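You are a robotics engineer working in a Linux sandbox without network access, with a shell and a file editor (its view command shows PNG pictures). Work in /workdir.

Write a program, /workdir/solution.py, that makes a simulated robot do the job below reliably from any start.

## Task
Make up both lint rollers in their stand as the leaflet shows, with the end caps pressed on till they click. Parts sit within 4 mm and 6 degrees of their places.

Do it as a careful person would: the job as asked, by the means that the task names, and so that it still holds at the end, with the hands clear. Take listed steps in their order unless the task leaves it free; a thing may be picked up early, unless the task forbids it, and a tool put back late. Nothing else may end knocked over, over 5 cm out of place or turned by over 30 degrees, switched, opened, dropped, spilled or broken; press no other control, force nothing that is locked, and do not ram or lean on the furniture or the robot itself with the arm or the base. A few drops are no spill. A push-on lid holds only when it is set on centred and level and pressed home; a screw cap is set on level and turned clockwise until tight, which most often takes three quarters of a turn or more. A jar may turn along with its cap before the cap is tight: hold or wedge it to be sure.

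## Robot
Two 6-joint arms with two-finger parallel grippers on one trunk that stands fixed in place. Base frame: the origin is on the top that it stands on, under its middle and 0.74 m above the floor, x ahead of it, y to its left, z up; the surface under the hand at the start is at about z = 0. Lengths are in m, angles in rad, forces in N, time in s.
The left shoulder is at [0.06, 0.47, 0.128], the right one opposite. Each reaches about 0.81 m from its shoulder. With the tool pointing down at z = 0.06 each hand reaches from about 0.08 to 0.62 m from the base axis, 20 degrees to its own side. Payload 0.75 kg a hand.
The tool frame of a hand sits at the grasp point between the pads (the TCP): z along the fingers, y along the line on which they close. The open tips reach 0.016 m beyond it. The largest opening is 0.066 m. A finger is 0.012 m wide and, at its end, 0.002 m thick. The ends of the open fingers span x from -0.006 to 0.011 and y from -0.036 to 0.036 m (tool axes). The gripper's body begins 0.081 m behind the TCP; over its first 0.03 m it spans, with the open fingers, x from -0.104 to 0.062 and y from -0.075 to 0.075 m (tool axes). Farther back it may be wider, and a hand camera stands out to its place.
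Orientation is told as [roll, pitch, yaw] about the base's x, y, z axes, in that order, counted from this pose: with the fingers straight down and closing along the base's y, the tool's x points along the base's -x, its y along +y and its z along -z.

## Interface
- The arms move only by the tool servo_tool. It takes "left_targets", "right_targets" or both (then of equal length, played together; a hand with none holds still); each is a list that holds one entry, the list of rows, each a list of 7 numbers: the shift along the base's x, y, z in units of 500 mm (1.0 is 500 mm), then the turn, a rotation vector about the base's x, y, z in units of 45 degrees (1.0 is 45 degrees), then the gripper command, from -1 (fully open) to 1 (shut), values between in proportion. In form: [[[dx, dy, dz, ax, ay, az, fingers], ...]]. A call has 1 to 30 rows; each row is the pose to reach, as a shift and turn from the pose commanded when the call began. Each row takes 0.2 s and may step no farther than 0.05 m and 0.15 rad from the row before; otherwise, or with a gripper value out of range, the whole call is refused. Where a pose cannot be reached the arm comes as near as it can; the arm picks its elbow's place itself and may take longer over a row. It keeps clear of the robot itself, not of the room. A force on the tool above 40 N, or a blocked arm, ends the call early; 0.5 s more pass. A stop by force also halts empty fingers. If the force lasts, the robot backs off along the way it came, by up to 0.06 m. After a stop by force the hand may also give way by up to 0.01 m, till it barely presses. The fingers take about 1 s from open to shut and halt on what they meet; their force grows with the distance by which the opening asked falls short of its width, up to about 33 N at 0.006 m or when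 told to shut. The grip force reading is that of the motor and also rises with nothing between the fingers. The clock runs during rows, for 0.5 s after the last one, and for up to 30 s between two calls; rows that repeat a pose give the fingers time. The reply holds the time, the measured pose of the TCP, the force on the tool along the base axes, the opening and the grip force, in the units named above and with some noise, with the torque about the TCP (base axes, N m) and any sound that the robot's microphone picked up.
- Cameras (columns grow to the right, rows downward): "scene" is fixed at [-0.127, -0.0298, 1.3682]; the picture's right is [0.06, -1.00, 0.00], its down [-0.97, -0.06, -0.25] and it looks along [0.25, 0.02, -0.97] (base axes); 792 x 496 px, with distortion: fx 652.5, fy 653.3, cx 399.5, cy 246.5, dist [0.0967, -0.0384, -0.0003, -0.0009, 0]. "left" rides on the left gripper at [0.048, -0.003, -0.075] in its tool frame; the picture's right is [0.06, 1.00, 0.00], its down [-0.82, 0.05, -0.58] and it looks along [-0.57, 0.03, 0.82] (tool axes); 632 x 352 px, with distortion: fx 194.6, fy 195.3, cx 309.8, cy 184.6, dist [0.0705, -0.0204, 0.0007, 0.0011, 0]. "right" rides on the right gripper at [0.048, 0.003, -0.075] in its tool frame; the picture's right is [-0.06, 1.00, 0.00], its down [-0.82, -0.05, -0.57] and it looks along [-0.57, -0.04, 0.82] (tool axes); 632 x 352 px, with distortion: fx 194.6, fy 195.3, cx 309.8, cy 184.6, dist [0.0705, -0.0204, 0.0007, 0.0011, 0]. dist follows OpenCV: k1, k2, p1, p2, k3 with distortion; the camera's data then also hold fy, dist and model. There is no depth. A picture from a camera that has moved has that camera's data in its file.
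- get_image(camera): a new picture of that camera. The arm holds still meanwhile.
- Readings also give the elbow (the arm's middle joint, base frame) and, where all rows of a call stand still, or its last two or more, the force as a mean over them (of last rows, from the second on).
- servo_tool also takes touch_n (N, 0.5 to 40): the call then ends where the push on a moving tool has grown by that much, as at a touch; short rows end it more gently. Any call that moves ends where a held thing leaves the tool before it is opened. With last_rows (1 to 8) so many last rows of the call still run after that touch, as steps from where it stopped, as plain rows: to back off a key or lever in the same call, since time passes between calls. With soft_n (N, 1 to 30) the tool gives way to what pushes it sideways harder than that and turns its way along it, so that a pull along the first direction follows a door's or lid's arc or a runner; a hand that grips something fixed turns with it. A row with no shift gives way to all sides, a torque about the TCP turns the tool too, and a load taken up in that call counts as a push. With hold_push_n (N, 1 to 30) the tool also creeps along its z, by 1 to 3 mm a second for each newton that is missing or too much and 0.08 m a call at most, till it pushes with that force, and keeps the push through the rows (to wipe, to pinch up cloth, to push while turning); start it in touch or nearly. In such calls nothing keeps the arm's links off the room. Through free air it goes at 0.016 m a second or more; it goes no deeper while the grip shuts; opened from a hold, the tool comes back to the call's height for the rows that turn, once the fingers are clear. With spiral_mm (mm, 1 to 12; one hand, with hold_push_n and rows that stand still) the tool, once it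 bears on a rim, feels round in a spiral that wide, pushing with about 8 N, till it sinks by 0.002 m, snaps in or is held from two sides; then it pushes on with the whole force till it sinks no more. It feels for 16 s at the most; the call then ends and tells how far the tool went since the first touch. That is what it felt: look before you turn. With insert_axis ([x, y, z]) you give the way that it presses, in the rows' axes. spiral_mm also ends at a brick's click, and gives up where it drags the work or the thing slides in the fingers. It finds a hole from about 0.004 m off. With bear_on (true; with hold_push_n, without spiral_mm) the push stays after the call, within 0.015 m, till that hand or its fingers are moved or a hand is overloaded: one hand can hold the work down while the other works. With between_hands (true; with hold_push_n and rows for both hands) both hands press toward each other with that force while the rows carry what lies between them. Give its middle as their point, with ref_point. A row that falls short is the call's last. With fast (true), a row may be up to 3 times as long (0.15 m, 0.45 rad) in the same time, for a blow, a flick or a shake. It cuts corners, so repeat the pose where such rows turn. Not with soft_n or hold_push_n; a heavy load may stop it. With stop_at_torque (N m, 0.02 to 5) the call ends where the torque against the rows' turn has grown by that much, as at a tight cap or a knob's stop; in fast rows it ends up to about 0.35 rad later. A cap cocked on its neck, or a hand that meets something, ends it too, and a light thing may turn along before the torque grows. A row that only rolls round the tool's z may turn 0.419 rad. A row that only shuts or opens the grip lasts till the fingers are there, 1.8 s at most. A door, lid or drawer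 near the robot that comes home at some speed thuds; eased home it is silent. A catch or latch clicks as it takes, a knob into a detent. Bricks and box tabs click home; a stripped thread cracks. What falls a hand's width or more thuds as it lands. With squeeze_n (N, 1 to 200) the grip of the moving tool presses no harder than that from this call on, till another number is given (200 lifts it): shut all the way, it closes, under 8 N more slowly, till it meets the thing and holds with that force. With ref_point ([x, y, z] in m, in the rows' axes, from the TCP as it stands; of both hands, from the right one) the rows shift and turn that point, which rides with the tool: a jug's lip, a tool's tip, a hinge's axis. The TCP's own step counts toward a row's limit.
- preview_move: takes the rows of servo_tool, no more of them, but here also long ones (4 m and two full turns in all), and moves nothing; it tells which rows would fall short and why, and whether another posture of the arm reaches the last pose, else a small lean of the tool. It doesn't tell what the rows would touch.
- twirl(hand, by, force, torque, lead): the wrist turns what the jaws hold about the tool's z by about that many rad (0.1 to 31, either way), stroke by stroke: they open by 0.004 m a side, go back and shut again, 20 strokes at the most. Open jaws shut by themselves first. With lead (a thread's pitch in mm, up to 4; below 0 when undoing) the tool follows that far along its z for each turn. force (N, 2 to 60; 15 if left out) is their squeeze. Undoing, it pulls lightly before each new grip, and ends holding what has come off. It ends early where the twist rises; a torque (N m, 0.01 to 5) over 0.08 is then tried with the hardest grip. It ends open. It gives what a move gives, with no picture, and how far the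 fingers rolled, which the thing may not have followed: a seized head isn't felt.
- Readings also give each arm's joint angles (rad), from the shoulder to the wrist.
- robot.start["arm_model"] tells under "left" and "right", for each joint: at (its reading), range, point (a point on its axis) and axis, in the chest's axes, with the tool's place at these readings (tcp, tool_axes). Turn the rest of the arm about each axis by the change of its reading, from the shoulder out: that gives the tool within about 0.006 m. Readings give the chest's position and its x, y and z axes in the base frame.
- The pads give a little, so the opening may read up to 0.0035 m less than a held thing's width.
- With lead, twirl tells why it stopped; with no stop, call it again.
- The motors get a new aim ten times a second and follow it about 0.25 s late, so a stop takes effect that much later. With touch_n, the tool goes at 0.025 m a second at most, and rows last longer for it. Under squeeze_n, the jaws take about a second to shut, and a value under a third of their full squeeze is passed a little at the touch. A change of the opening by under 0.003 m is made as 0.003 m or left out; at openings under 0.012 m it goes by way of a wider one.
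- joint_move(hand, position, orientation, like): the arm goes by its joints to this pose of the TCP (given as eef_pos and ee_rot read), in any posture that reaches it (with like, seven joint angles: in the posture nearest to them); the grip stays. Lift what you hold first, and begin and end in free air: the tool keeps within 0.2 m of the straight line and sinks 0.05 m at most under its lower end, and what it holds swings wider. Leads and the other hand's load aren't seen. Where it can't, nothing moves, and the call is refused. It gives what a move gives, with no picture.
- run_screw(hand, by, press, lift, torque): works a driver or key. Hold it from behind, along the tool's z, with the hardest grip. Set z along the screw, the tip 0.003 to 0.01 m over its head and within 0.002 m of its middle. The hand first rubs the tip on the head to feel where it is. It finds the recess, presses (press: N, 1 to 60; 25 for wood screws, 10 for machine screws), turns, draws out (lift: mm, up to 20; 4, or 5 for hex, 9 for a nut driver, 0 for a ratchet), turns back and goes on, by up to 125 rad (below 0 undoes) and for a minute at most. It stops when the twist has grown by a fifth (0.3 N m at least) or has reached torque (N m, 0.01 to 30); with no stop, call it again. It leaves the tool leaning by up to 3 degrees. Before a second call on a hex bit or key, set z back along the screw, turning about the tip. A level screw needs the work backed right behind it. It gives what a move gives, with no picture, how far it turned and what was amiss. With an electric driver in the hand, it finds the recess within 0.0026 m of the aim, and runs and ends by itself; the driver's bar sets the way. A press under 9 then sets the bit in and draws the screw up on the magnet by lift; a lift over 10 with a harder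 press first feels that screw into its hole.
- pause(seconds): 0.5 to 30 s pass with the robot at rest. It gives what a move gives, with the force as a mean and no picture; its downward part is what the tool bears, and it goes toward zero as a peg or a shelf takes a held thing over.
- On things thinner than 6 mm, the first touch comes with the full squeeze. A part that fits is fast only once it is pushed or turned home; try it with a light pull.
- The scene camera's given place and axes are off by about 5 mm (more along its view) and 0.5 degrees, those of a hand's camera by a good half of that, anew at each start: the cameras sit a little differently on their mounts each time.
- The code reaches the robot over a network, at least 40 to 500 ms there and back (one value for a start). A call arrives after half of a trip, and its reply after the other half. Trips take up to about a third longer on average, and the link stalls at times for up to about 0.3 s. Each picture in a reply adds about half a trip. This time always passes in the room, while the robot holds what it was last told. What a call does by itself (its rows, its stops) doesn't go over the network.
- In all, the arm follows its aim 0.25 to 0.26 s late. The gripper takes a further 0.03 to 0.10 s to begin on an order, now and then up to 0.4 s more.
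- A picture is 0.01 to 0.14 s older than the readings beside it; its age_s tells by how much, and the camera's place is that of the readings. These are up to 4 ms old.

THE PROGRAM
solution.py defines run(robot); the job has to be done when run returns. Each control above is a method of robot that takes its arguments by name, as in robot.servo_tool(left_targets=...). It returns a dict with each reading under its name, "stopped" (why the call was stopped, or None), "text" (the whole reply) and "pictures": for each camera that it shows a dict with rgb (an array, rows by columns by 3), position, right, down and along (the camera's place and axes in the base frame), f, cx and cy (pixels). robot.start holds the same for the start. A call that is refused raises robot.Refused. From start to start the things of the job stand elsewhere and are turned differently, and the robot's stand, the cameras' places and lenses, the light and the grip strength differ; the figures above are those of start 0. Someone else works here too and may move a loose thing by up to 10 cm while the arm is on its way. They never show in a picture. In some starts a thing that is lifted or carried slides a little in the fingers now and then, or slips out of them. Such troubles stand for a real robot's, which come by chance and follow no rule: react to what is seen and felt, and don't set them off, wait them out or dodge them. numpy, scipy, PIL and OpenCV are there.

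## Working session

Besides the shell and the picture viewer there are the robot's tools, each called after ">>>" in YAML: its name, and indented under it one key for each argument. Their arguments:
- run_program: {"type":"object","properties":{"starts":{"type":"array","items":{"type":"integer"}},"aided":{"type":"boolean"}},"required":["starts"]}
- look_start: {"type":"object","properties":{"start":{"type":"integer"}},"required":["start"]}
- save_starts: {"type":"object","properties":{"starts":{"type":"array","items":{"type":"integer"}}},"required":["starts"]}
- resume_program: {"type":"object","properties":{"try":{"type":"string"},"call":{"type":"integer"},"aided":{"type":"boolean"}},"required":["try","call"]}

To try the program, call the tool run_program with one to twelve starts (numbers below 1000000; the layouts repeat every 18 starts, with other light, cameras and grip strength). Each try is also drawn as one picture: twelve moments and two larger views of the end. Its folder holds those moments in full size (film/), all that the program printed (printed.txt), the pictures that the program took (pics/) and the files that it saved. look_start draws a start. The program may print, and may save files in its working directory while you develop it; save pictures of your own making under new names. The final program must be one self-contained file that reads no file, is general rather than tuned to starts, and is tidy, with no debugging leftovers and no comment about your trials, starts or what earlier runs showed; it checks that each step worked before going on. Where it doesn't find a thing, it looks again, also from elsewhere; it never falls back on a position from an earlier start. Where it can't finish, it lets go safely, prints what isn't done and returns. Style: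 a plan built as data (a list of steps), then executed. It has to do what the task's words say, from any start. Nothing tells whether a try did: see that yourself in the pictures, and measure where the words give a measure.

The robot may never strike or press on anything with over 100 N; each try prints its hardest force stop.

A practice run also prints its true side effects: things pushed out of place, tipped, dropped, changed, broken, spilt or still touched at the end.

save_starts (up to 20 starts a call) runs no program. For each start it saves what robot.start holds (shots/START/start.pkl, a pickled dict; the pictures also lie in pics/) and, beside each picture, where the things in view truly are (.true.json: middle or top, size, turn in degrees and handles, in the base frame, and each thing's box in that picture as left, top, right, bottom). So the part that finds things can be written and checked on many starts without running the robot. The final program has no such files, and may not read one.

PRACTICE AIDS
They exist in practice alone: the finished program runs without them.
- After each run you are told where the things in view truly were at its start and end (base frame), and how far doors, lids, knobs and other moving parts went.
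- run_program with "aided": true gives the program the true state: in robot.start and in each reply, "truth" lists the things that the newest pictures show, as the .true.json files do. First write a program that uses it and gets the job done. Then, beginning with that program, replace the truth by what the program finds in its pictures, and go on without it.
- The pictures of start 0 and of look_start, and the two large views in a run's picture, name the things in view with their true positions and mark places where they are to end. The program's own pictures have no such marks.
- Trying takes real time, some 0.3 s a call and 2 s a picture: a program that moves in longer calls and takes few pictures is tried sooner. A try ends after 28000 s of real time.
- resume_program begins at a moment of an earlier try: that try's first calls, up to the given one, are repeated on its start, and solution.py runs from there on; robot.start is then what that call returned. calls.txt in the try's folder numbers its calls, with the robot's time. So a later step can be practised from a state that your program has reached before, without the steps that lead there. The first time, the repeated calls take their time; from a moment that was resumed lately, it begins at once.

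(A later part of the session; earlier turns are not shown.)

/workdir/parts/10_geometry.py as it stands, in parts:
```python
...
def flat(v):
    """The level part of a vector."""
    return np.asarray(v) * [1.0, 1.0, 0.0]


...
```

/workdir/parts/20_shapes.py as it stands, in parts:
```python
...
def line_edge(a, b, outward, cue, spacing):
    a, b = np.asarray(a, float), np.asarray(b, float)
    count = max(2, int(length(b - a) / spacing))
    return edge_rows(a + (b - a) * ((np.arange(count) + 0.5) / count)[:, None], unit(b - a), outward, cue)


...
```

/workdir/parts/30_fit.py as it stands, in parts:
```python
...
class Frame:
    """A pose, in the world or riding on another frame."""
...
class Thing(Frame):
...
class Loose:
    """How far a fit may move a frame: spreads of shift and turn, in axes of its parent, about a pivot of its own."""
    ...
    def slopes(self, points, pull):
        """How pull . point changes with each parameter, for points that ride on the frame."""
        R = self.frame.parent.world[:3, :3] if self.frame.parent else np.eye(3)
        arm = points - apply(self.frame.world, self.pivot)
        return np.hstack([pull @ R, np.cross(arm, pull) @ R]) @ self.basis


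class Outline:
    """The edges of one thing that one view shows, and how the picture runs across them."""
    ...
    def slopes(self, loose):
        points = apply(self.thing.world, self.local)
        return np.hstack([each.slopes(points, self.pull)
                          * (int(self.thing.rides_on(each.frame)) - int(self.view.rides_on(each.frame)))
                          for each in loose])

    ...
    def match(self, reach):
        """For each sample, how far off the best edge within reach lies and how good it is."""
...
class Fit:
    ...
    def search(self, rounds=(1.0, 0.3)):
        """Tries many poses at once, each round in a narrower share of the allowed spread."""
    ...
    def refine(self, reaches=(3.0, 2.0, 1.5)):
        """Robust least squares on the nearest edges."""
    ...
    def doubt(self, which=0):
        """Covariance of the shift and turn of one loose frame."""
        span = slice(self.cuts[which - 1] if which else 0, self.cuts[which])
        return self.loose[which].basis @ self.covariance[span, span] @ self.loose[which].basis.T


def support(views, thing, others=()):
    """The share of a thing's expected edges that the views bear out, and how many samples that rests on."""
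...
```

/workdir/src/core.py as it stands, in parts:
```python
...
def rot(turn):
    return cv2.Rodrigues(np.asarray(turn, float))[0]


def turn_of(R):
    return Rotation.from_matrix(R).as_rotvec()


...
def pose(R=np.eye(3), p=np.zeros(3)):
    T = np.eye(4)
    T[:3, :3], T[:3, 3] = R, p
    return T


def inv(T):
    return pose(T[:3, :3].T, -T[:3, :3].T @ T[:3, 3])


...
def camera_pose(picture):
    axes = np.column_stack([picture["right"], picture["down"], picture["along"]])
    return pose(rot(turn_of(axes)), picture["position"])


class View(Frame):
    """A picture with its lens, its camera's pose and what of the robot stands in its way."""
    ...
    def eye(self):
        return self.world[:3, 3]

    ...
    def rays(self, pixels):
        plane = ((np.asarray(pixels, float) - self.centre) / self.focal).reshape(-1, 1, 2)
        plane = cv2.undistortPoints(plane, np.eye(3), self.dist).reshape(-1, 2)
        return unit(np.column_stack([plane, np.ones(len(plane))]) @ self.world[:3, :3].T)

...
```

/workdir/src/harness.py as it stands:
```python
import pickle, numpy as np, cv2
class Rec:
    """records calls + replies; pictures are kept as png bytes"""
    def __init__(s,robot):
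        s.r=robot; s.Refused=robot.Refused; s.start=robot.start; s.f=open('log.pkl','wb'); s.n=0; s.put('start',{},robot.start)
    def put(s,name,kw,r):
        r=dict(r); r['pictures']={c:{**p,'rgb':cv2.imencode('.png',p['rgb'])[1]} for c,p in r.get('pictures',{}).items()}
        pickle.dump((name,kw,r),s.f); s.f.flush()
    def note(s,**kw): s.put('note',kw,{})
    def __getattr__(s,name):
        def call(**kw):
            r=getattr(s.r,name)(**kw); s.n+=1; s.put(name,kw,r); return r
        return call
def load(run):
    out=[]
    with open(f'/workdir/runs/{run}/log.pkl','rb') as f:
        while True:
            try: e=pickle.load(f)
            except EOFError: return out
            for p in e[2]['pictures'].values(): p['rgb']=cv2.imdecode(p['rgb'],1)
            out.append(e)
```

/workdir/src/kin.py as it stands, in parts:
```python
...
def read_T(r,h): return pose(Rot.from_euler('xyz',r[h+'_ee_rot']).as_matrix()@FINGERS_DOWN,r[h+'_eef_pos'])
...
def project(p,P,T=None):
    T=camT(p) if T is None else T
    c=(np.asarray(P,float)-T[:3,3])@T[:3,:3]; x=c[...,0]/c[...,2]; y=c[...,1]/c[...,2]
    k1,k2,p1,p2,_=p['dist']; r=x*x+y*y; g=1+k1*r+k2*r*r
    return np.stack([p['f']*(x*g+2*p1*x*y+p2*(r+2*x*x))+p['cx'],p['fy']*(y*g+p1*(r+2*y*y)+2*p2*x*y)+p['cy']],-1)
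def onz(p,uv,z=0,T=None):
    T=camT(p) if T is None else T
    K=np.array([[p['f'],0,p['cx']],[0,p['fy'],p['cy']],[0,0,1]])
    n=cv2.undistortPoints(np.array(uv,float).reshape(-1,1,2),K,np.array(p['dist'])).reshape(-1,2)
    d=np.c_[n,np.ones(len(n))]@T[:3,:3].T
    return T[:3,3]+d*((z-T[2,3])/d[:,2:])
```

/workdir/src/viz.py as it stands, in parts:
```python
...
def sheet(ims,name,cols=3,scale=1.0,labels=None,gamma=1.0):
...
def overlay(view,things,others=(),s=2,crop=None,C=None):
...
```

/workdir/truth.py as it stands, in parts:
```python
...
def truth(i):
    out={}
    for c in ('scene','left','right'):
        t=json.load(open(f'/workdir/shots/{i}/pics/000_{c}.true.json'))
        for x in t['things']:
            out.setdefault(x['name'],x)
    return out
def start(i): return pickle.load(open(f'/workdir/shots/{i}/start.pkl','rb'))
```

```bash
cd /workdir; cat runs/005_start6/out.txt; grep -h "step" runs/005_start8/out.txt
```

```text
go     [ 0.  0.  0. -0. -0.  0.] [-0.8 37.3 -6.4 -5.  14.8 13.5] [9.9, 12.5, 2.7]
pause  [ 0.  0.  0. -0. -0.  0.] [-0.3 36.1 -4.1 -6.3  9.7 11.5] [8.8, 12.8, 3.2]
pause  [ 0.  0.  0. -0. -0.  0.] [-0.2 35.7 -3.3 -6.4  9.3 11.6] [7.3, 12.6, 2.5]
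pause  [ 0.  0.  0. -0. -0.  0.] [ 0.2 34.7 -2.1 -6.7  9.1 12.2] [6.0, 11.3, 1.0]
pause  [ 0.  0.  0. -0. -0.  0.] [-0.  32.4 -0.  -4.8  7.3  8.9] [5.3, 8.6, -0.3]
step   [ 4.  8.  6.  4.  4.  4.] [-3.1 24.3  1.4 -0.7  0.4 -2.1] [7.2, 10.3, 4.1]
step   [  8.  16.  12.   8.   8.   8.] [-5.  16.1 -1.4 -0.6 -3.6 -5.7] [3.5, 3.3, 1.2]
step   [ 12.  24.  18.  12.  12.  12.] [-2.4  7.1 -2.6 -1.1  0.5 -2.3] [2.6, 3.3, 4.3]
step   [ 16.  32.  24.  16.  16.  16.] [-3.4  0.7 -0.8  2.5 -1.8 -5.9] [1.4, 0.8, 4.5]
step   [ 20.  40.  30.  20.  20.  20.] [ 2.4  2.2 -1.7 -8.4  2.2  4.6] [0.0, -0.7, 2.6]
step   [ 24.  48.  36.  24.  24.  24.] [-0.6  1.3 -2.7 -2.3  2.1  0.4] [1.5, 1.5, 4.5]
step   [ 28.  56.  42.  28.  28.  28.] [-1.5  2.1 -3.8 -2.6  1.3 -3.2] [0.8, -0.1, 4.7]
step   [ 32.  64.  48.  32.  32.  32.] [-1.   0.8  1.2  0.6  0.2 -1.9] [1.1, -1.4, 3.7]
step   [ 36.  72.  54.  36.  36.  36.] [ 0.9  0.9 -2.9 -5.3  0.8  2.9] [0.8, 1.0, 4.6]
pause  [ 36.  72.  54.  36.  36.  36.] [ 2.1  1.9 -1.9 -6.   2.7  4.7] [1.1, 0.4, 4.0]
step   [ 32.  64.  48.  32.  32.  32.] [ 3.4  9.7  5.  -3.1  6.1  7. ] [-2.2, -3.2, -1.0]
step   [ 28.  56.  42.  28.  28.  28.] [ 4.4 17.9  8.7 -4.5 10.3 12.2] [-5.0, -7.3, -3.8]
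step   [ 24.  48.  36.  24.  24.  24.] [ 6.1 25.7 11.9 -6.   9.5 13.2] [-3.2, -2.3, -5.3]
step   [ 20.  40.  30.  20.  20.  20.] [ 2.3 33.1 12.3  3.2  7.4 -1.9] [0.1, 0.8, -5.7]
step   [ 16.  32.  24.  16.  16.  16.] [ 0.6 35.7 12.2  8.3  6.3 -5.7] [0.3, 1.6, -6.4]
step   [ 12.  24.  18.  12.  12.  12.] [ 2.9 36.8 14.   0.5  5.3 -1.8] [0.7, 0.4, -7.1]
step   [  8.  16.  12.   8.   8.   8.] [  1.4  37.3  12.6   2.2   8.1   1.8] [0.1, 1.6, -6.8]
step   [ 4.  8.  6.  4.  4.  4.] [ 2.9 36.6 11.9 -2.1  6.5  2. ] [-0.7, 0.2, -7.4]
step   [ 0.  0.  0. -0. -0.  0.] [-1.7 33.1 15.8  7.3  5.3 -5.9] [-0.6, 0.6, -6.2]
pause  [ 0.  0.  0. -0. -0.  0.] [-1.1 31.9 11.8  6.8  7.5 -5. ] [0.5, 2.0, -5.4]
slow   [ 60.  60.  60.  60.  60.  60.] [-3.   3.9  2.4 -4.2 -7.5  1.6] [-0.4, 0.6, 4.3]
pause  [ 60.  60.  60.  60.  60.  60.] [-3.3  4.4  2.6 -1.1 -4.1 -0.6] [0.4, 0.0, 2.7]
slow   [-60. -60. -60. -60. -60. -60.] [-1.  34.2 16.1  9.8  1.9 -8.7] [1.4, 1.5, -5.5]
pause  [-60. -60. -60. -60. -60. -60.] [-0.1 34.5 11.3  5.8  3.2 -5.3] [1.6, 3.3, -4.9]
slow   [ 60.  60.  60.  60.  60.  60.] [-4.3  0.4  2.9  1.5 -5.1 -7.2] [0.8, -0.8, 3.1]
pause  [ 60.  60.  60.  60.  60.  60.] [-0.2  2.8  2.3 -4.9 -0.2  1.6] [-0.6, -2.3, 2.1]
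slow   [-60. -60. -60. -60. -60. -60.] [ 1.4 32.1 15.4  6.2  7.9 -3.1] [-0.7, 1.3, -7.1]
pause  [-60. -60. -60. -60. -60. -60.] [ 1.2 30.8 14.8  3.9  6.7 -1.1] [0.4, 0.8, -8.4]
step   [ 4.  8.  6.  4.  4.  4.] [-2.5 23.9 -1.5 -3.9 -0.5  0.8] [5.5, 7.2, 2.3]
step   [  8.  16.  12.   8.   8.   8.] [-3.3 16.3 -3.  -1.8  1.8  0.9] [4.7, 6.1, 3.7]
step   [ 12.  24.  18.  12.  12.  12.] [-4.1  7.3 -3.8  0.9  0.6 -2.7] [3.2, 2.7, 3.9]
step   [ 16.  32.  24.  16.  16.  16.] [-2.3  2.7 -4.  -5.7 -0.8  1.1] [0.7, 1.9, 4.5]
step   [ 20.  40.  30.  20.  20.  20.] [-4.5  4.5 -3.   1.5  4.4 -4.1] [-0.3, -1.5, 2.7]
step   [ 24.  48.  36.  24.  24.  24.] [-3.1  0.4 -0.3 -2.7  1.6 -2.3] [2.5, 1.0, 5.5]
step   [ 28.  56.  42.  28.  28.  28.] [-1.8 -0.   2.3 -7.2 -2.7 -1.2] [-0.4, -0.3, 3.4]
step   [ 32.  64.  48.  32.  32.  32.] [-2.3 -1.3  0.9 -4.  -3.1 -6.2] [1.5, 1.4, 5.6]
step   [ 36.  72.  54.  36.  36.  36.] [-4.5  4.6 -2.2  2.4  2.8 -7.3] [0.4, -1.5, 3.5]
step   [ 32.  64.  48.  32.  32.  32.] [ 0.4 13.3  6.7  4.5  1.3 -3.2] [-0.1, 0.3, 1.6]
step   [ 28.  56.  42.  28.  28.  28.] [ 2.2 21.4 12.   3.3  1.9 -0.3] [-2.2, -3.8, -4.2]
step   [ 24.  48.  36.  24.  24.  24.] [ 0.8 29.5  9.3  5.9  6.9 -2. ] [-0.3, -1.4, -5.8]
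step   [ 20.  40.  30.  20.  20.  20.] [ 1.3 37.4 12.4  0.8  7.2 -2.8] [0.5, -0.3, -7.2]
step   [ 16.  32.  24.  16.  16.  16.] [-0.4 34.9 15.7  6.8  4.6 -6.4] [-1.4, 0.2, -6.8]
step   [ 12.  24.  18.  12.  12.  12.] [ 0.3 33.4 15.1  8.4  2.8 -6.4] [-0.4, 2.8, -6.0]
step   [  8.  16.  12.   8.   8.   8.] [ 1.8 38.2  9.5  5.   5.5 -1.7] [-0.5, 0.7, -7.9]
step   [ 4.  8.  6.  4.  4.  4.] [  3.   37.3  10.3   4.7  11.5   0.7] [-0.9, 0.6, -7.7]
step   [ 0.  0.  0. -0. -0.  0.] [  2.1  32.9  14.4   3.5   6.8   1. ] [-0.5, 2.4, -5.5]
```

```bash
cd /workdir; cat > t5.py <<'E'
import sys; sys.path.insert(0,'src')
from harness import *; from viz import *; from kin import *
ims=[]
for run in ('005_start6','005_start8'):
  L=load(run)
  for n,k,r in L:
    if 'clock' in r: last=r
    if n=='get_image' and k['camera']=='scene':
        p=r['pictures']['scene']; T=read_T(last,'right'); s=2
        im=cv2.resize(p['rgb'],None,fx=s,fy=s,interpolation=cv2.INTER_CUBIC); im=(255*(im/255)**.5).astype(np.uint8)
        def box(x0,x1,y0,y1,z0,z1,col):
            C=np.array([(x,y,z) for x in (x0,x1) for y in (y0,y1) for z in (z0,z1)])/1000; u=(project(p,C@T[:3,:3].T+T[:3,3])*s).astype(int)
            for a in range(8):
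                for b in (1,2,4):
                    if not a&b: cv2.line(im,tuple(u[a]),tuple(u[a|b]),col,1)
        box(-30,30,-75,75,-105,-81,(0,255,0)); box(-104,-50,-22,22,-150,-100,(255,0,0)); box(34,62,-12,12,-97,-70,(255,255,0)); box(-25,25,-25,25,-200,-105,(0,255,255))
        box(-12,12,33,72,-58,-57,(255,0,255)); box(-12,12,-72,-33,-58,-57,(255,0,255)); box(-5,7,-36,36,16,16,(255,0,255))
        c=(project(p,T[:3,3]-T[:3,2]*.08)*s).astype(int); im=cv2.copyMakeBorder(im,330,330,330,330,0); ims.append(im[c[1]:c[1]+660,c[0]+30:c[0]+630])
sheet(ims,'a',3)
E
python3 t5.py
```

```text
(no output)
```

View /workdir/pics/a.png

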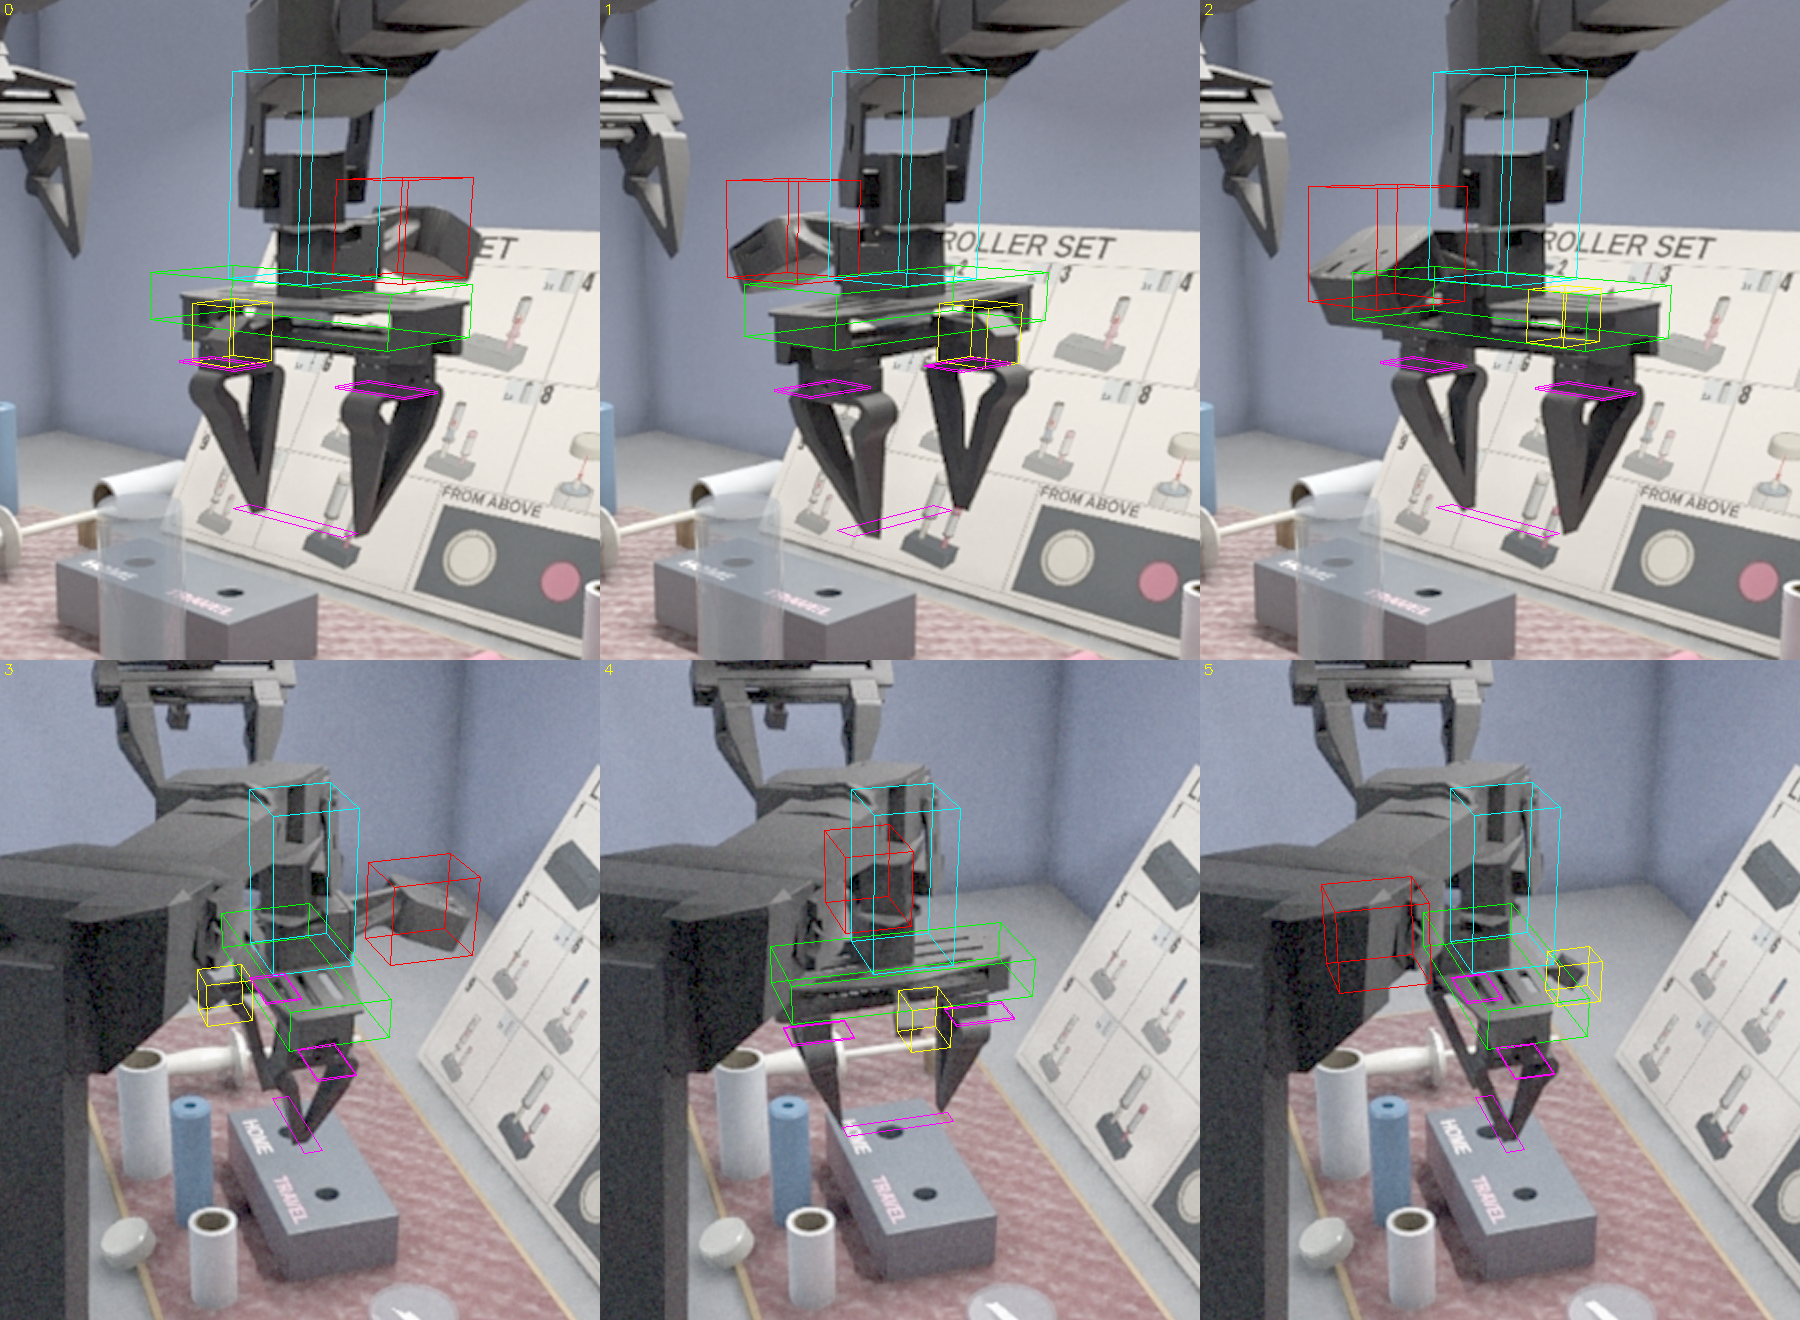

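```bash
cd /workdir
python3 -c "
import sys; sys.path.insert(0,'src')
from harness import *; from viz import *; from kin import *
L=load('005_start6')
P=[r['pictures'][k['camera']] for n,k,r in L if n=='get_image' and k['camera']!='scene']
ims=[]
for i in (0,4,8):
    im=cv2.resize(P[i]['rgb'],None,fx=3,fy=3,interpolation=cv2.INTER_CUBIC); im=(255*(im/255)**.55).astype(np.uint8)
    im[::60,::6]=(0,160,0); im[::6,::60]=(0,160,0)
    for x in range(0,632,40): cv2.putText(im,str(x),(x*3,400),0,.5,(255,255,0))
    for y in range(140,352,20): cv2.putText(im,str(y),(940,y*3),0,.5,(255,255,0))
    ims.append(im[380:])
sheet(ims[:2],'a',1)
"
```

```text
(no output)
```

View /workdir/pics/a.png

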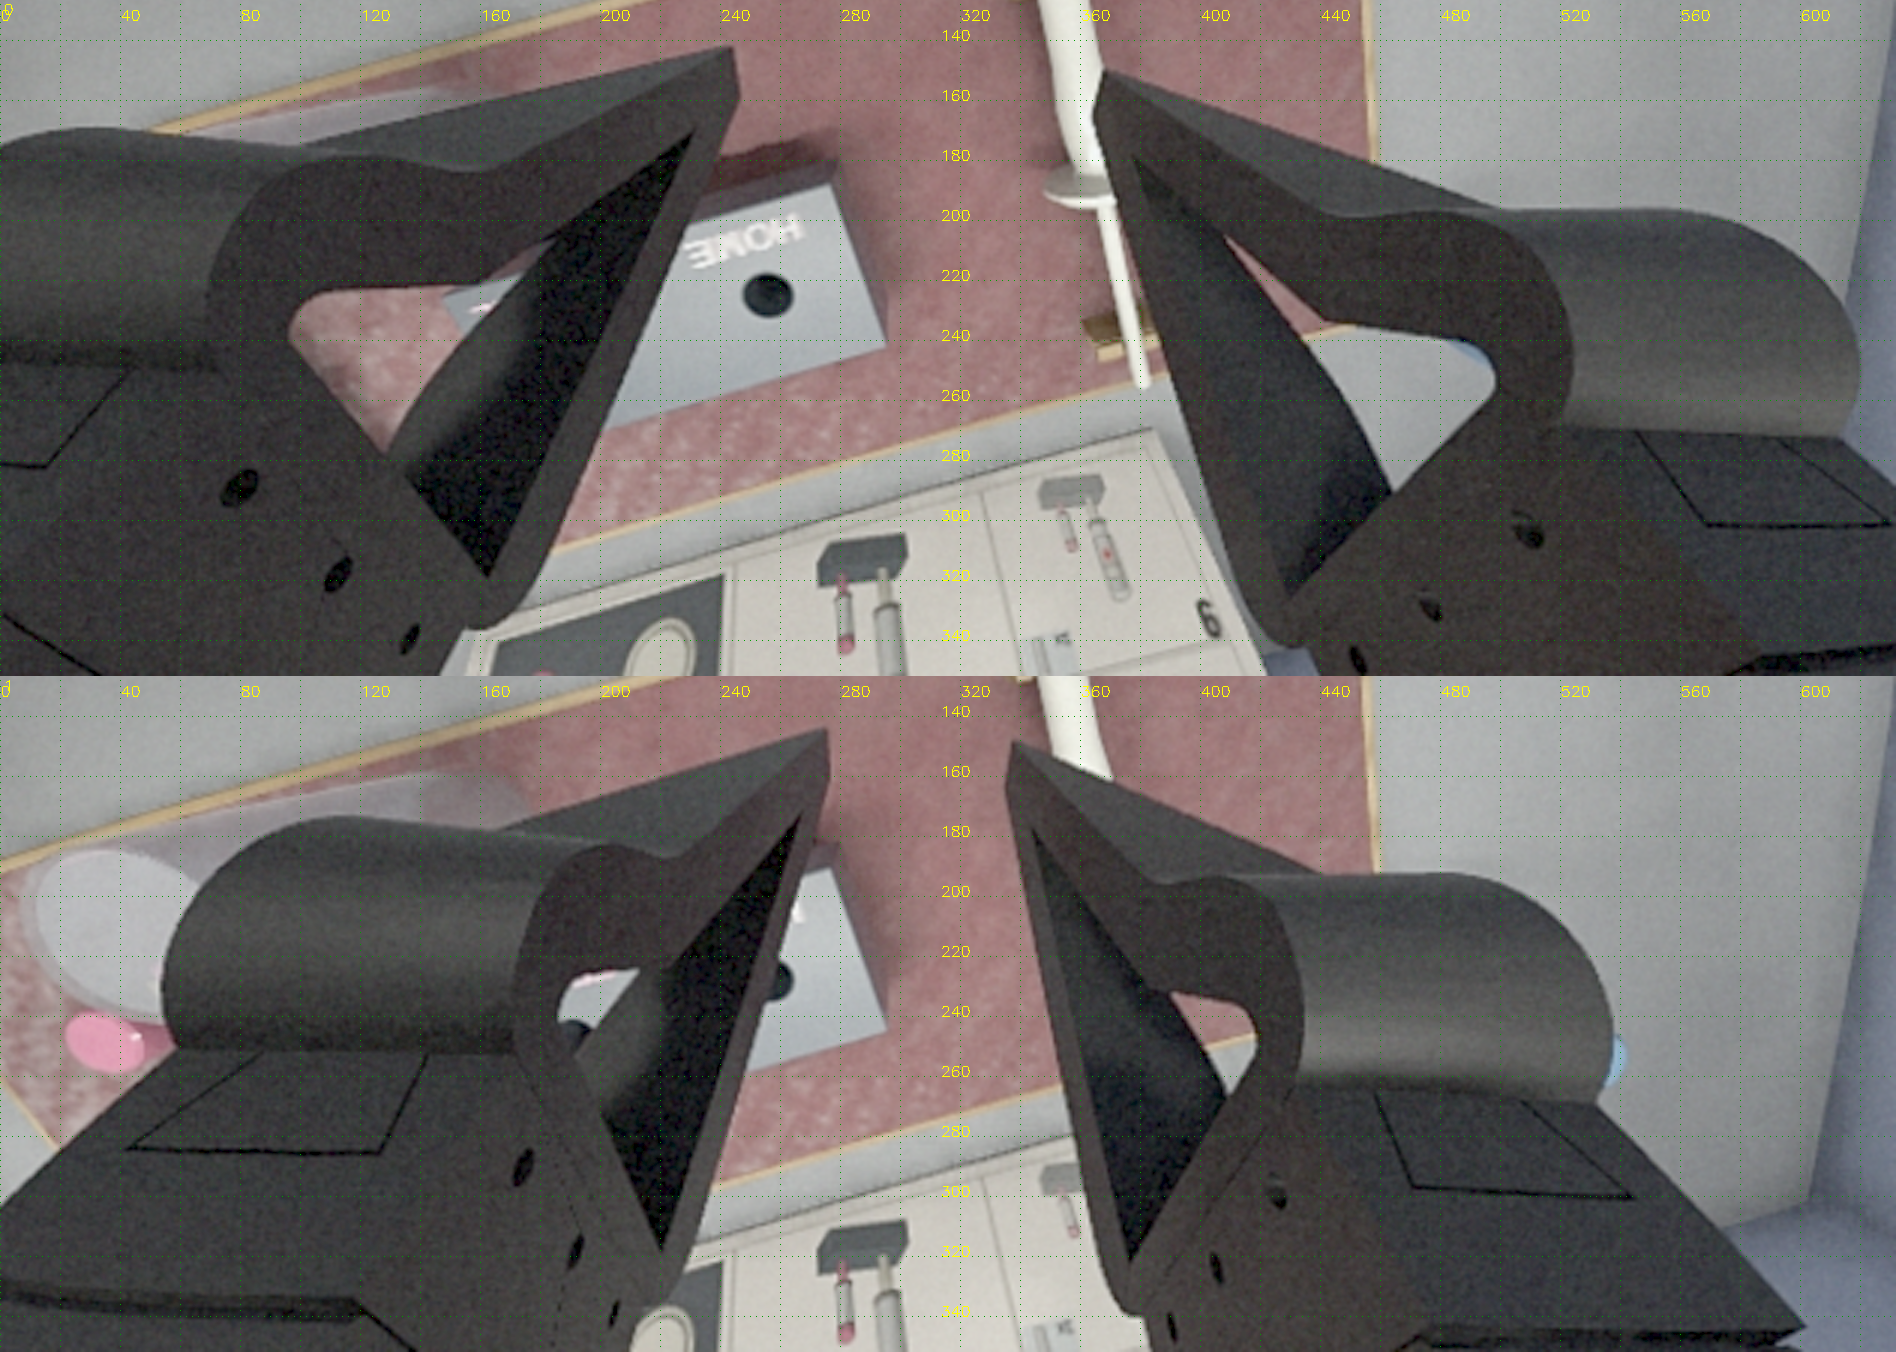

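```bash
cd /workdir; cat > t6.py <<'E'
import sys; sys.path.insert(0,'src')
from harness import *; from viz import *; import kin; from truth import *
from core import *
np.set_printoptions(precision=1,suppress=True,linewidth=170)
M={h:np.mean([inv(kin.read_T(start(i),h))@camera_pose(start(i)['pictures'][h]) for i in range(18)],0) for h in kin.SIDE}
for h in M:
    print(h,M[h][:3,3]*1000,np.round(turn_of(M[h][:3,:3]),4).tolist(),'sd',np.std([(inv(kin.read_T(start(i),h))@camera_pose(start(i)['pictures'][h]))[:3,3] for i in range(18)],0)*1000); M[h]=pose(rot(turn_of(M[h][:3,:3])),M[h][:3,3])
sets=[]
for run in ('005_start6','005_start8'):
    L=load(run); S={h:[] for h in M}
    for n,k,r in L:
        if 'clock' in r: last=r
        if n=='get_image' and k['camera']!='scene' and len(S[k['camera']])<4: h=k['camera']; S[h].append((r['pictures'][h],last[h+'_opening']))
    sets+=list(S.items())
for i in range(18):
    for h in M: sets.append((h,[(start(i)['pictures'][h],start(i)[h+'_opening'])]))
v=View(sets[0][1][0][0]); v.T=M['left']
def tri(obs):
    A=[];b=[]
    for u,w,o,s in obs:
        d=v.rays([((u+.5)/3-.5,(w+380.5)/3-.5)])[0]; N=np.eye(3)-np.outer(d,d); A.append(np.c_[N@np.diag([1,s,1]),-N@Y]); b.append(N@(v.eye-Y*s*o/2))
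    return np.linalg.lstsq(np.vstack(A),np.hstack(b),rcond=None)[0]*1000
for o in ([(732,46),(1104,70),(826,53),(1014,64)],[(739,100),(1093,120),(830,107),(1004,116)],[(528,592),(1245,608),(678,609),(1108,616)],[(360,157),(1440,213),(610,168),(1210,201)],[(470,172),(1335,214),(675,182),(1155,206)],[(208,320),(1574,370),(515,335),(1304,345)]):
    print(tri([(*o[0],.066,-1),(*o[1],.066,1),(*o[2],.0331,-1),(*o[3],.0331,1)]))
print(tri([(100,127,.066,-1),(1660,207,.066,1),(345,140,.0331,-1),(1440,197,.0331,1)]))
E
python3 t6.py
```

```text
left [ 47.5  -2.6 -75.5] [-0.4903, -0.4614, 1.4596] sd [0.9 0.8 0.4]
right [ 47.6   2.7 -75.6] [-0.4691, -0.498, 1.5745] sd [0.4 0.5 0.2]
[ 3.8  0.4 22.9  1.7]
[-5.  -0.5 19.4  1.7]
[-31.6   7.5 -47.3   1.8]
[ 22.1   5.3 -40.7   2.1]
[ 15.8   4.9 -33.3   1.9]
[ 18.4   7.2 -51.5   1.5]
[ 21.7  24.3 -38.    2.5]
```

```bash
cd /workdir; cat > t7.py <<'E'
exec(open('t6.py').read().split('v=View(sets')[0])
# lines: endpoints (x, y from the half opening, z) mm; outward dir
LN=np.array([[[4.5,0,18],[-4,0,17]],[[-6,0.3,14],[-29.5,7,-45]],[[5.5,2.5,17],[15.5,16,-20]],[[22.5,11,-42],[22.5,22,-42]]],float)
OUT=np.array([[0,-1,1],[-.3,-1,0],[1,0,1],[1,0,1.]])
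class Fing:
    def __init__(s,o): s.o=o
    def edges(s,eye,focal):
        R=[];s.meta={}
        for sg in (1,-1):
            for k,(l,out) in enumerate(zip(LN,OUT)):
                a,b=(l*MM+Y*s.o/2)*[1,sg,1]; r=line_edge(a,b,out*[1,sg,1],DARK,(.0008,.002,.0015,.001)[k]); R.append(r)
                for i,p in enumerate(r): s.meta[tuple(p[:3])]=(k,(i+.5)/len(r),sg)
        return np.vstack(R)
    def hides(s,eye,p): return np.zeros(len(p),bool)
G=[]
for h,ps in sets:
    cam=Frame(M[h]); vs=[]
    for p,o in ps:
        v=View(p); v.T=np.eye(4); v.parent=cam; vs.append((v,Thing('f',np.eye(4),shape=Fing(o))))
    G.append((h,cam,vs))
for it in range(8):
    H=np.eye(24)/3**2; b=np.zeros(24); xs=[]; sup=[]
    for h,cam,vs in G:
        cam.T=M[h]; lo=Loose(cam,.002,.3*DEG); f=Fit([vs[0][0]],[vs[0][1]],[lo]).search().refine((5,3,2) if it<3 else (3,2,1.5))
        A=[];J=[];d=[];w=[]
        for v,t in vs:
            o=Outline(v,t,[]); dd,ww=o.match(6 if it<2 else 2.5); a=np.zeros((len(dd),4,2,3))
            for i,p in enumerate(o.local):
                k,u,sg=t.shape.meta[tuple(p)]; a[i,k]=np.outer([1-u,u],o.pull[i]*[1,sg,1]*MM)
            A.append(a.reshape(-1,24)); J.append(o.slopes([lo])); d.append(dd); w.append(ww/(1+(dd/(4 if it<2 else 1))**2)**2)
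        A,J,d,w=np.vstack(A),np.vstack(J),np.hstack(d),np.hstack(w)
        C=np.linalg.inv(J.T*w@J+np.eye(6)*3); B=A.T*w@J
        H+=A.T*w@A-B@C@B.T; b+=A.T*w@d-B@C@(J.T*w@d-3*f.x); xs.append(lo.basis@f.x*1000); sup.append(support([vs[0][0]],vs[0][1])[0])
    LN+=np.linalg.solve(H,b).reshape(4,2,3); print(it,np.mean(xs,0),np.std(xs,0),np.round([np.mean(sup),np.min(sup)],2).tolist())
print(np.round(LN,1).tolist()); print(np.sqrt(np.diag(f.doubt()))*1000)
sheet([overlay(v,[t],s=1)[120:] for h,c,vs in G[:6] for v,t in vs[::2]][:9],'a',3,gamma=.7)
E
python3 t7.py
```

```text
left [ 47.5  -2.6 -75.5] [-0.4903, -0.4614, 1.4596] sd [0.9 0.8 0.4]
right [ 47.6   2.7 -75.6] [-0.4691, -0.498, 1.5745] sd [0.4 0.5 0.2]
0 [-2.8  0.3  1.8 -0.3  2.3 -0.2] [2.1 1.7 2.4 1.5 1.6 1.9] [0.59, 0.41]
1 [-0.6  0.2  1.4 -0.6  0.3 -0.3] [2.1 1.7 3.6 1.7 1.5 2.1] [0.84, 0.78]
2 [ 0.   0.1  0.1 -0.6 -0.4 -0.5] [2.1 1.7 3.5 2.  2.  2.5] [0.93, 0.86]
3 [-0.1  0.1  0.2 -0.5 -0.1 -0.4] [2.  1.6 3.3 1.9 2.  2.4] [0.92, 0.65]
4 [-0.1  0.2  0.2 -0.6 -0.1 -0.1] [1.8 1.8 3.1 2.1 2.  2.8] [0.91, 0.64]
5 [ 0.1  0.1 -0.2 -0.5 -0.2 -0.4] [2.  1.6 3.3 1.9 2.  2.4] [0.92, 0.64]
6 [ 0.   0.1 -0.  -0.5 -0.1 -0.4] [2.  1.6 3.3 1.9 2.  2.4] [0.92, 0.64]
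7 [ 0.1  0.1 -0.2 -0.6 -0.1 -0.6] [2.1 1.7 3.5 1.9 2.  2.4] [0.92, 0.87]
[[[4.8, -0.2, 15.6], [-3.9, 0.2, 14.9]], [[-2.4, 0.2, 12.6], [-24.0, 6.2, -47.2]], [[8.0, 1.6, 17.4], [15.5, 17.3, -19.7]], [[23.7, 10.7, -43.1], [26.0, 22.2, -44.8]]]
[0.2 0.3 0.2 3.  2.1 2. ]
```

View /workdir/pics/a.png

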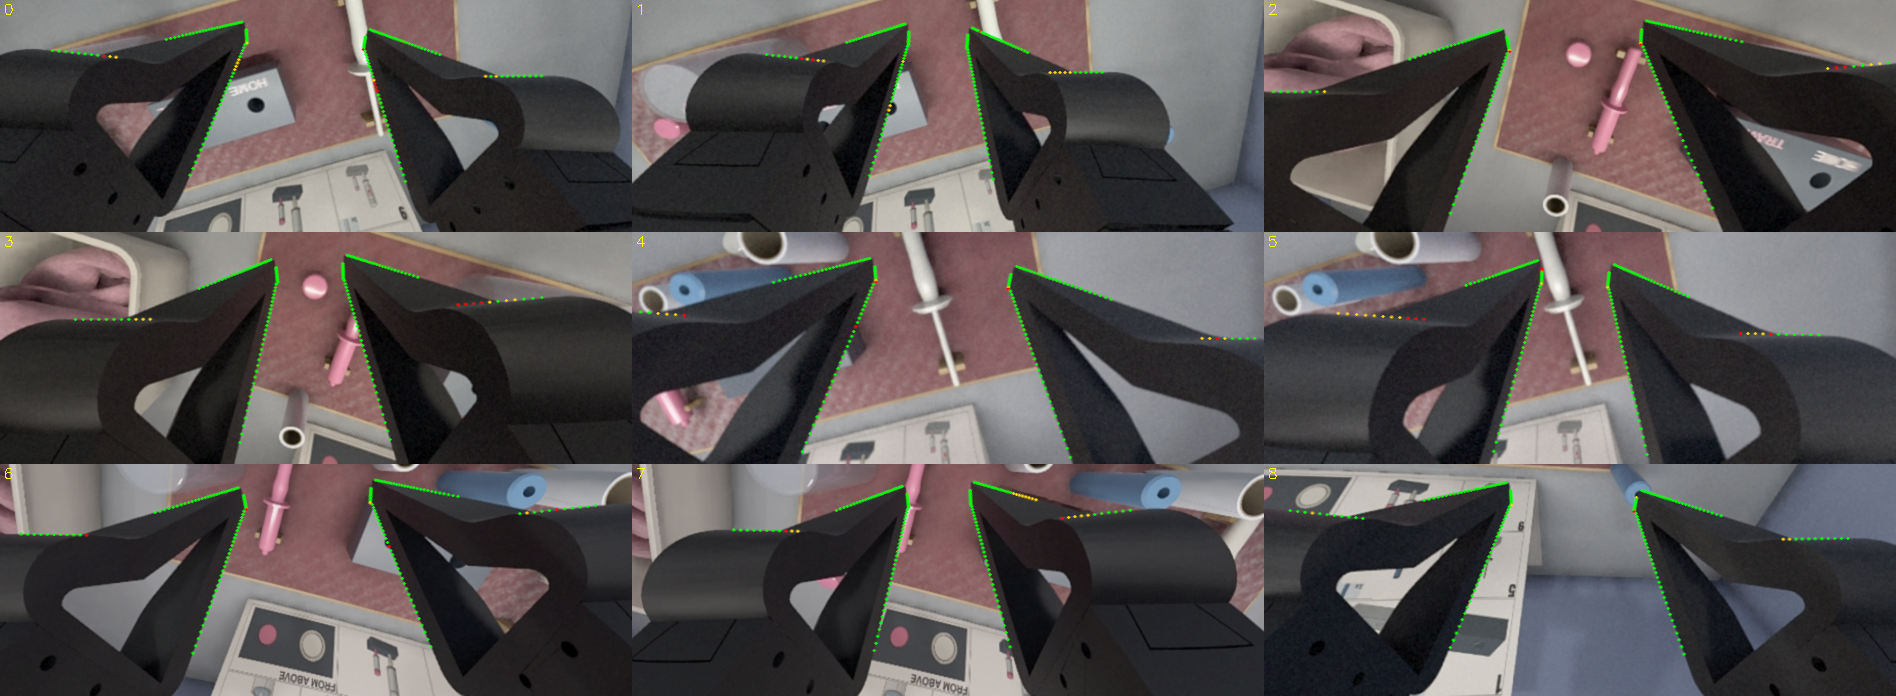

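```bash
cd /workdir
cat > t8.py <<'E'
import sys; sys.path.insert(0,'src')
from viz import *; from truth import *; from shapefit import *
np.set_printoptions(precision=3,suppress=True,linewidth=170)
V={}
for i in range(18):
    v=View(start(i)['pictures']['scene']); th=[t for t in map(true_thing,truth(i).values()) if t and t.name in('board','stand')]
    Fit([v],th,[Loose(v,.006,.5*DEG)]).search().refine(); v.c=flat(truth(i)['roller stand']['centre']); v.l=flat(truth(i)['lint roller leaflet']['centre']); v.o=0; V[i]=v
def tri(obs,key):
    A=[];b=[]
    for i,u,w in obs:
        v=V[i]; d=v.rays([(u%792,w%496)])[0]; N=np.eye(3)-np.outer(d,d); A.append(N); b.append(N@(v.eye-getattr(v,key)))
    x,r=np.linalg.lstsq(np.vstack(A),np.hstack(b),rcond=None)[:2]; return x,np.sqrt(r)
print('leaf TL',tri([(0,311,23),(14,464,542),(12,477,47),(6,477,123),(3,1055,548)],'l'))
print('leaf TR',tri([(0,535,29),(14,669,665),(12,650,169),(8,739,673),(3,1266,535)],'l'))
print('leaf BR',tri([(14,566,821),(12,542,311),(8,590,865),(2,561,846)],'l'))
print('leaf BL',tri([(0,321,153),(14,400,686),(3,1075,672),(10,408,1251)],'l'))
print('mast knee',tri([(14,36,655),(4,203,1120),(9,985,648),(11,968,1120),(7,872,262)],'o'))
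print('mast low',tri([(14,285,825),(4,305,1305),(9,1088,808),(11,1112,1300),(7,1065,378),(6,180,360)],'o'))
print('mast head',tri([(14,45,535),(4,220,1048),(9,1002,575),(11,980,1040),(7,890,180)],'o'))
print('cabinet corner',tri([(15,1172,517),(17,1262,1018),(9,1392,497)],'c'))
import kin
for z in (.55,.6,.65): print(z,[kin.onz(start(i)['pictures']['scene'],[(u%792,w%496)],z,V[i].T)[0][:2]-V[i].c[:2] for i,u,w in [(15,1172,517),(15,1420,675),(15,1500,645),(5,1550,1262),(5,1262,994),(7,1583,205),(7,1335,1)]])
E
python3 t8.py
```

```text
leaf TL (array([0.053, 0.21 , 0.266]), array([0.007]))
leaf TR (array([ 0.055, -0.209,  0.27 ]), array([0.013]))
leaf BR (array([-0.096, -0.212,  0.008]), array([0.005]))
leaf BL (array([-0.094,  0.215, -0.004]), array([0.01]))
mast knee (array([-0.167,  0.002,  0.574]), array([0.027]))
mast low (array([ 0.   , -0.002,  0.089]), array([0.03]))
mast head (array([-0.112,  0.013,  0.675]), array([0.022]))
cabinet corner (array([-0.465, -0.771,  1.014]), array([0.117]))
0.55 [array([0.401, 1.147]), array([ 0.355, -0.536]), array([ 0.681, -0.495]), array([ 0.287, -0.66 ]), array([0.301, 0.328]), array([ 0.34 , -0.427]), array([0.355, 0.153])]
0.6 [array([0.324, 0.976]), array([ 0.28 , -0.605]), array([ 0.586, -0.567]), array([ 0.238, -0.682]), array([0.251, 0.247]), array([ 0.284, -0.446]), array([0.298, 0.092])]
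0.65 [array([0.246, 0.805]), array([ 0.205, -0.674]), array([ 0.492, -0.638]), array([ 0.188, -0.705]), array([0.2  , 0.167]), array([ 0.228, -0.466]), array([0.241, 0.031])]
```

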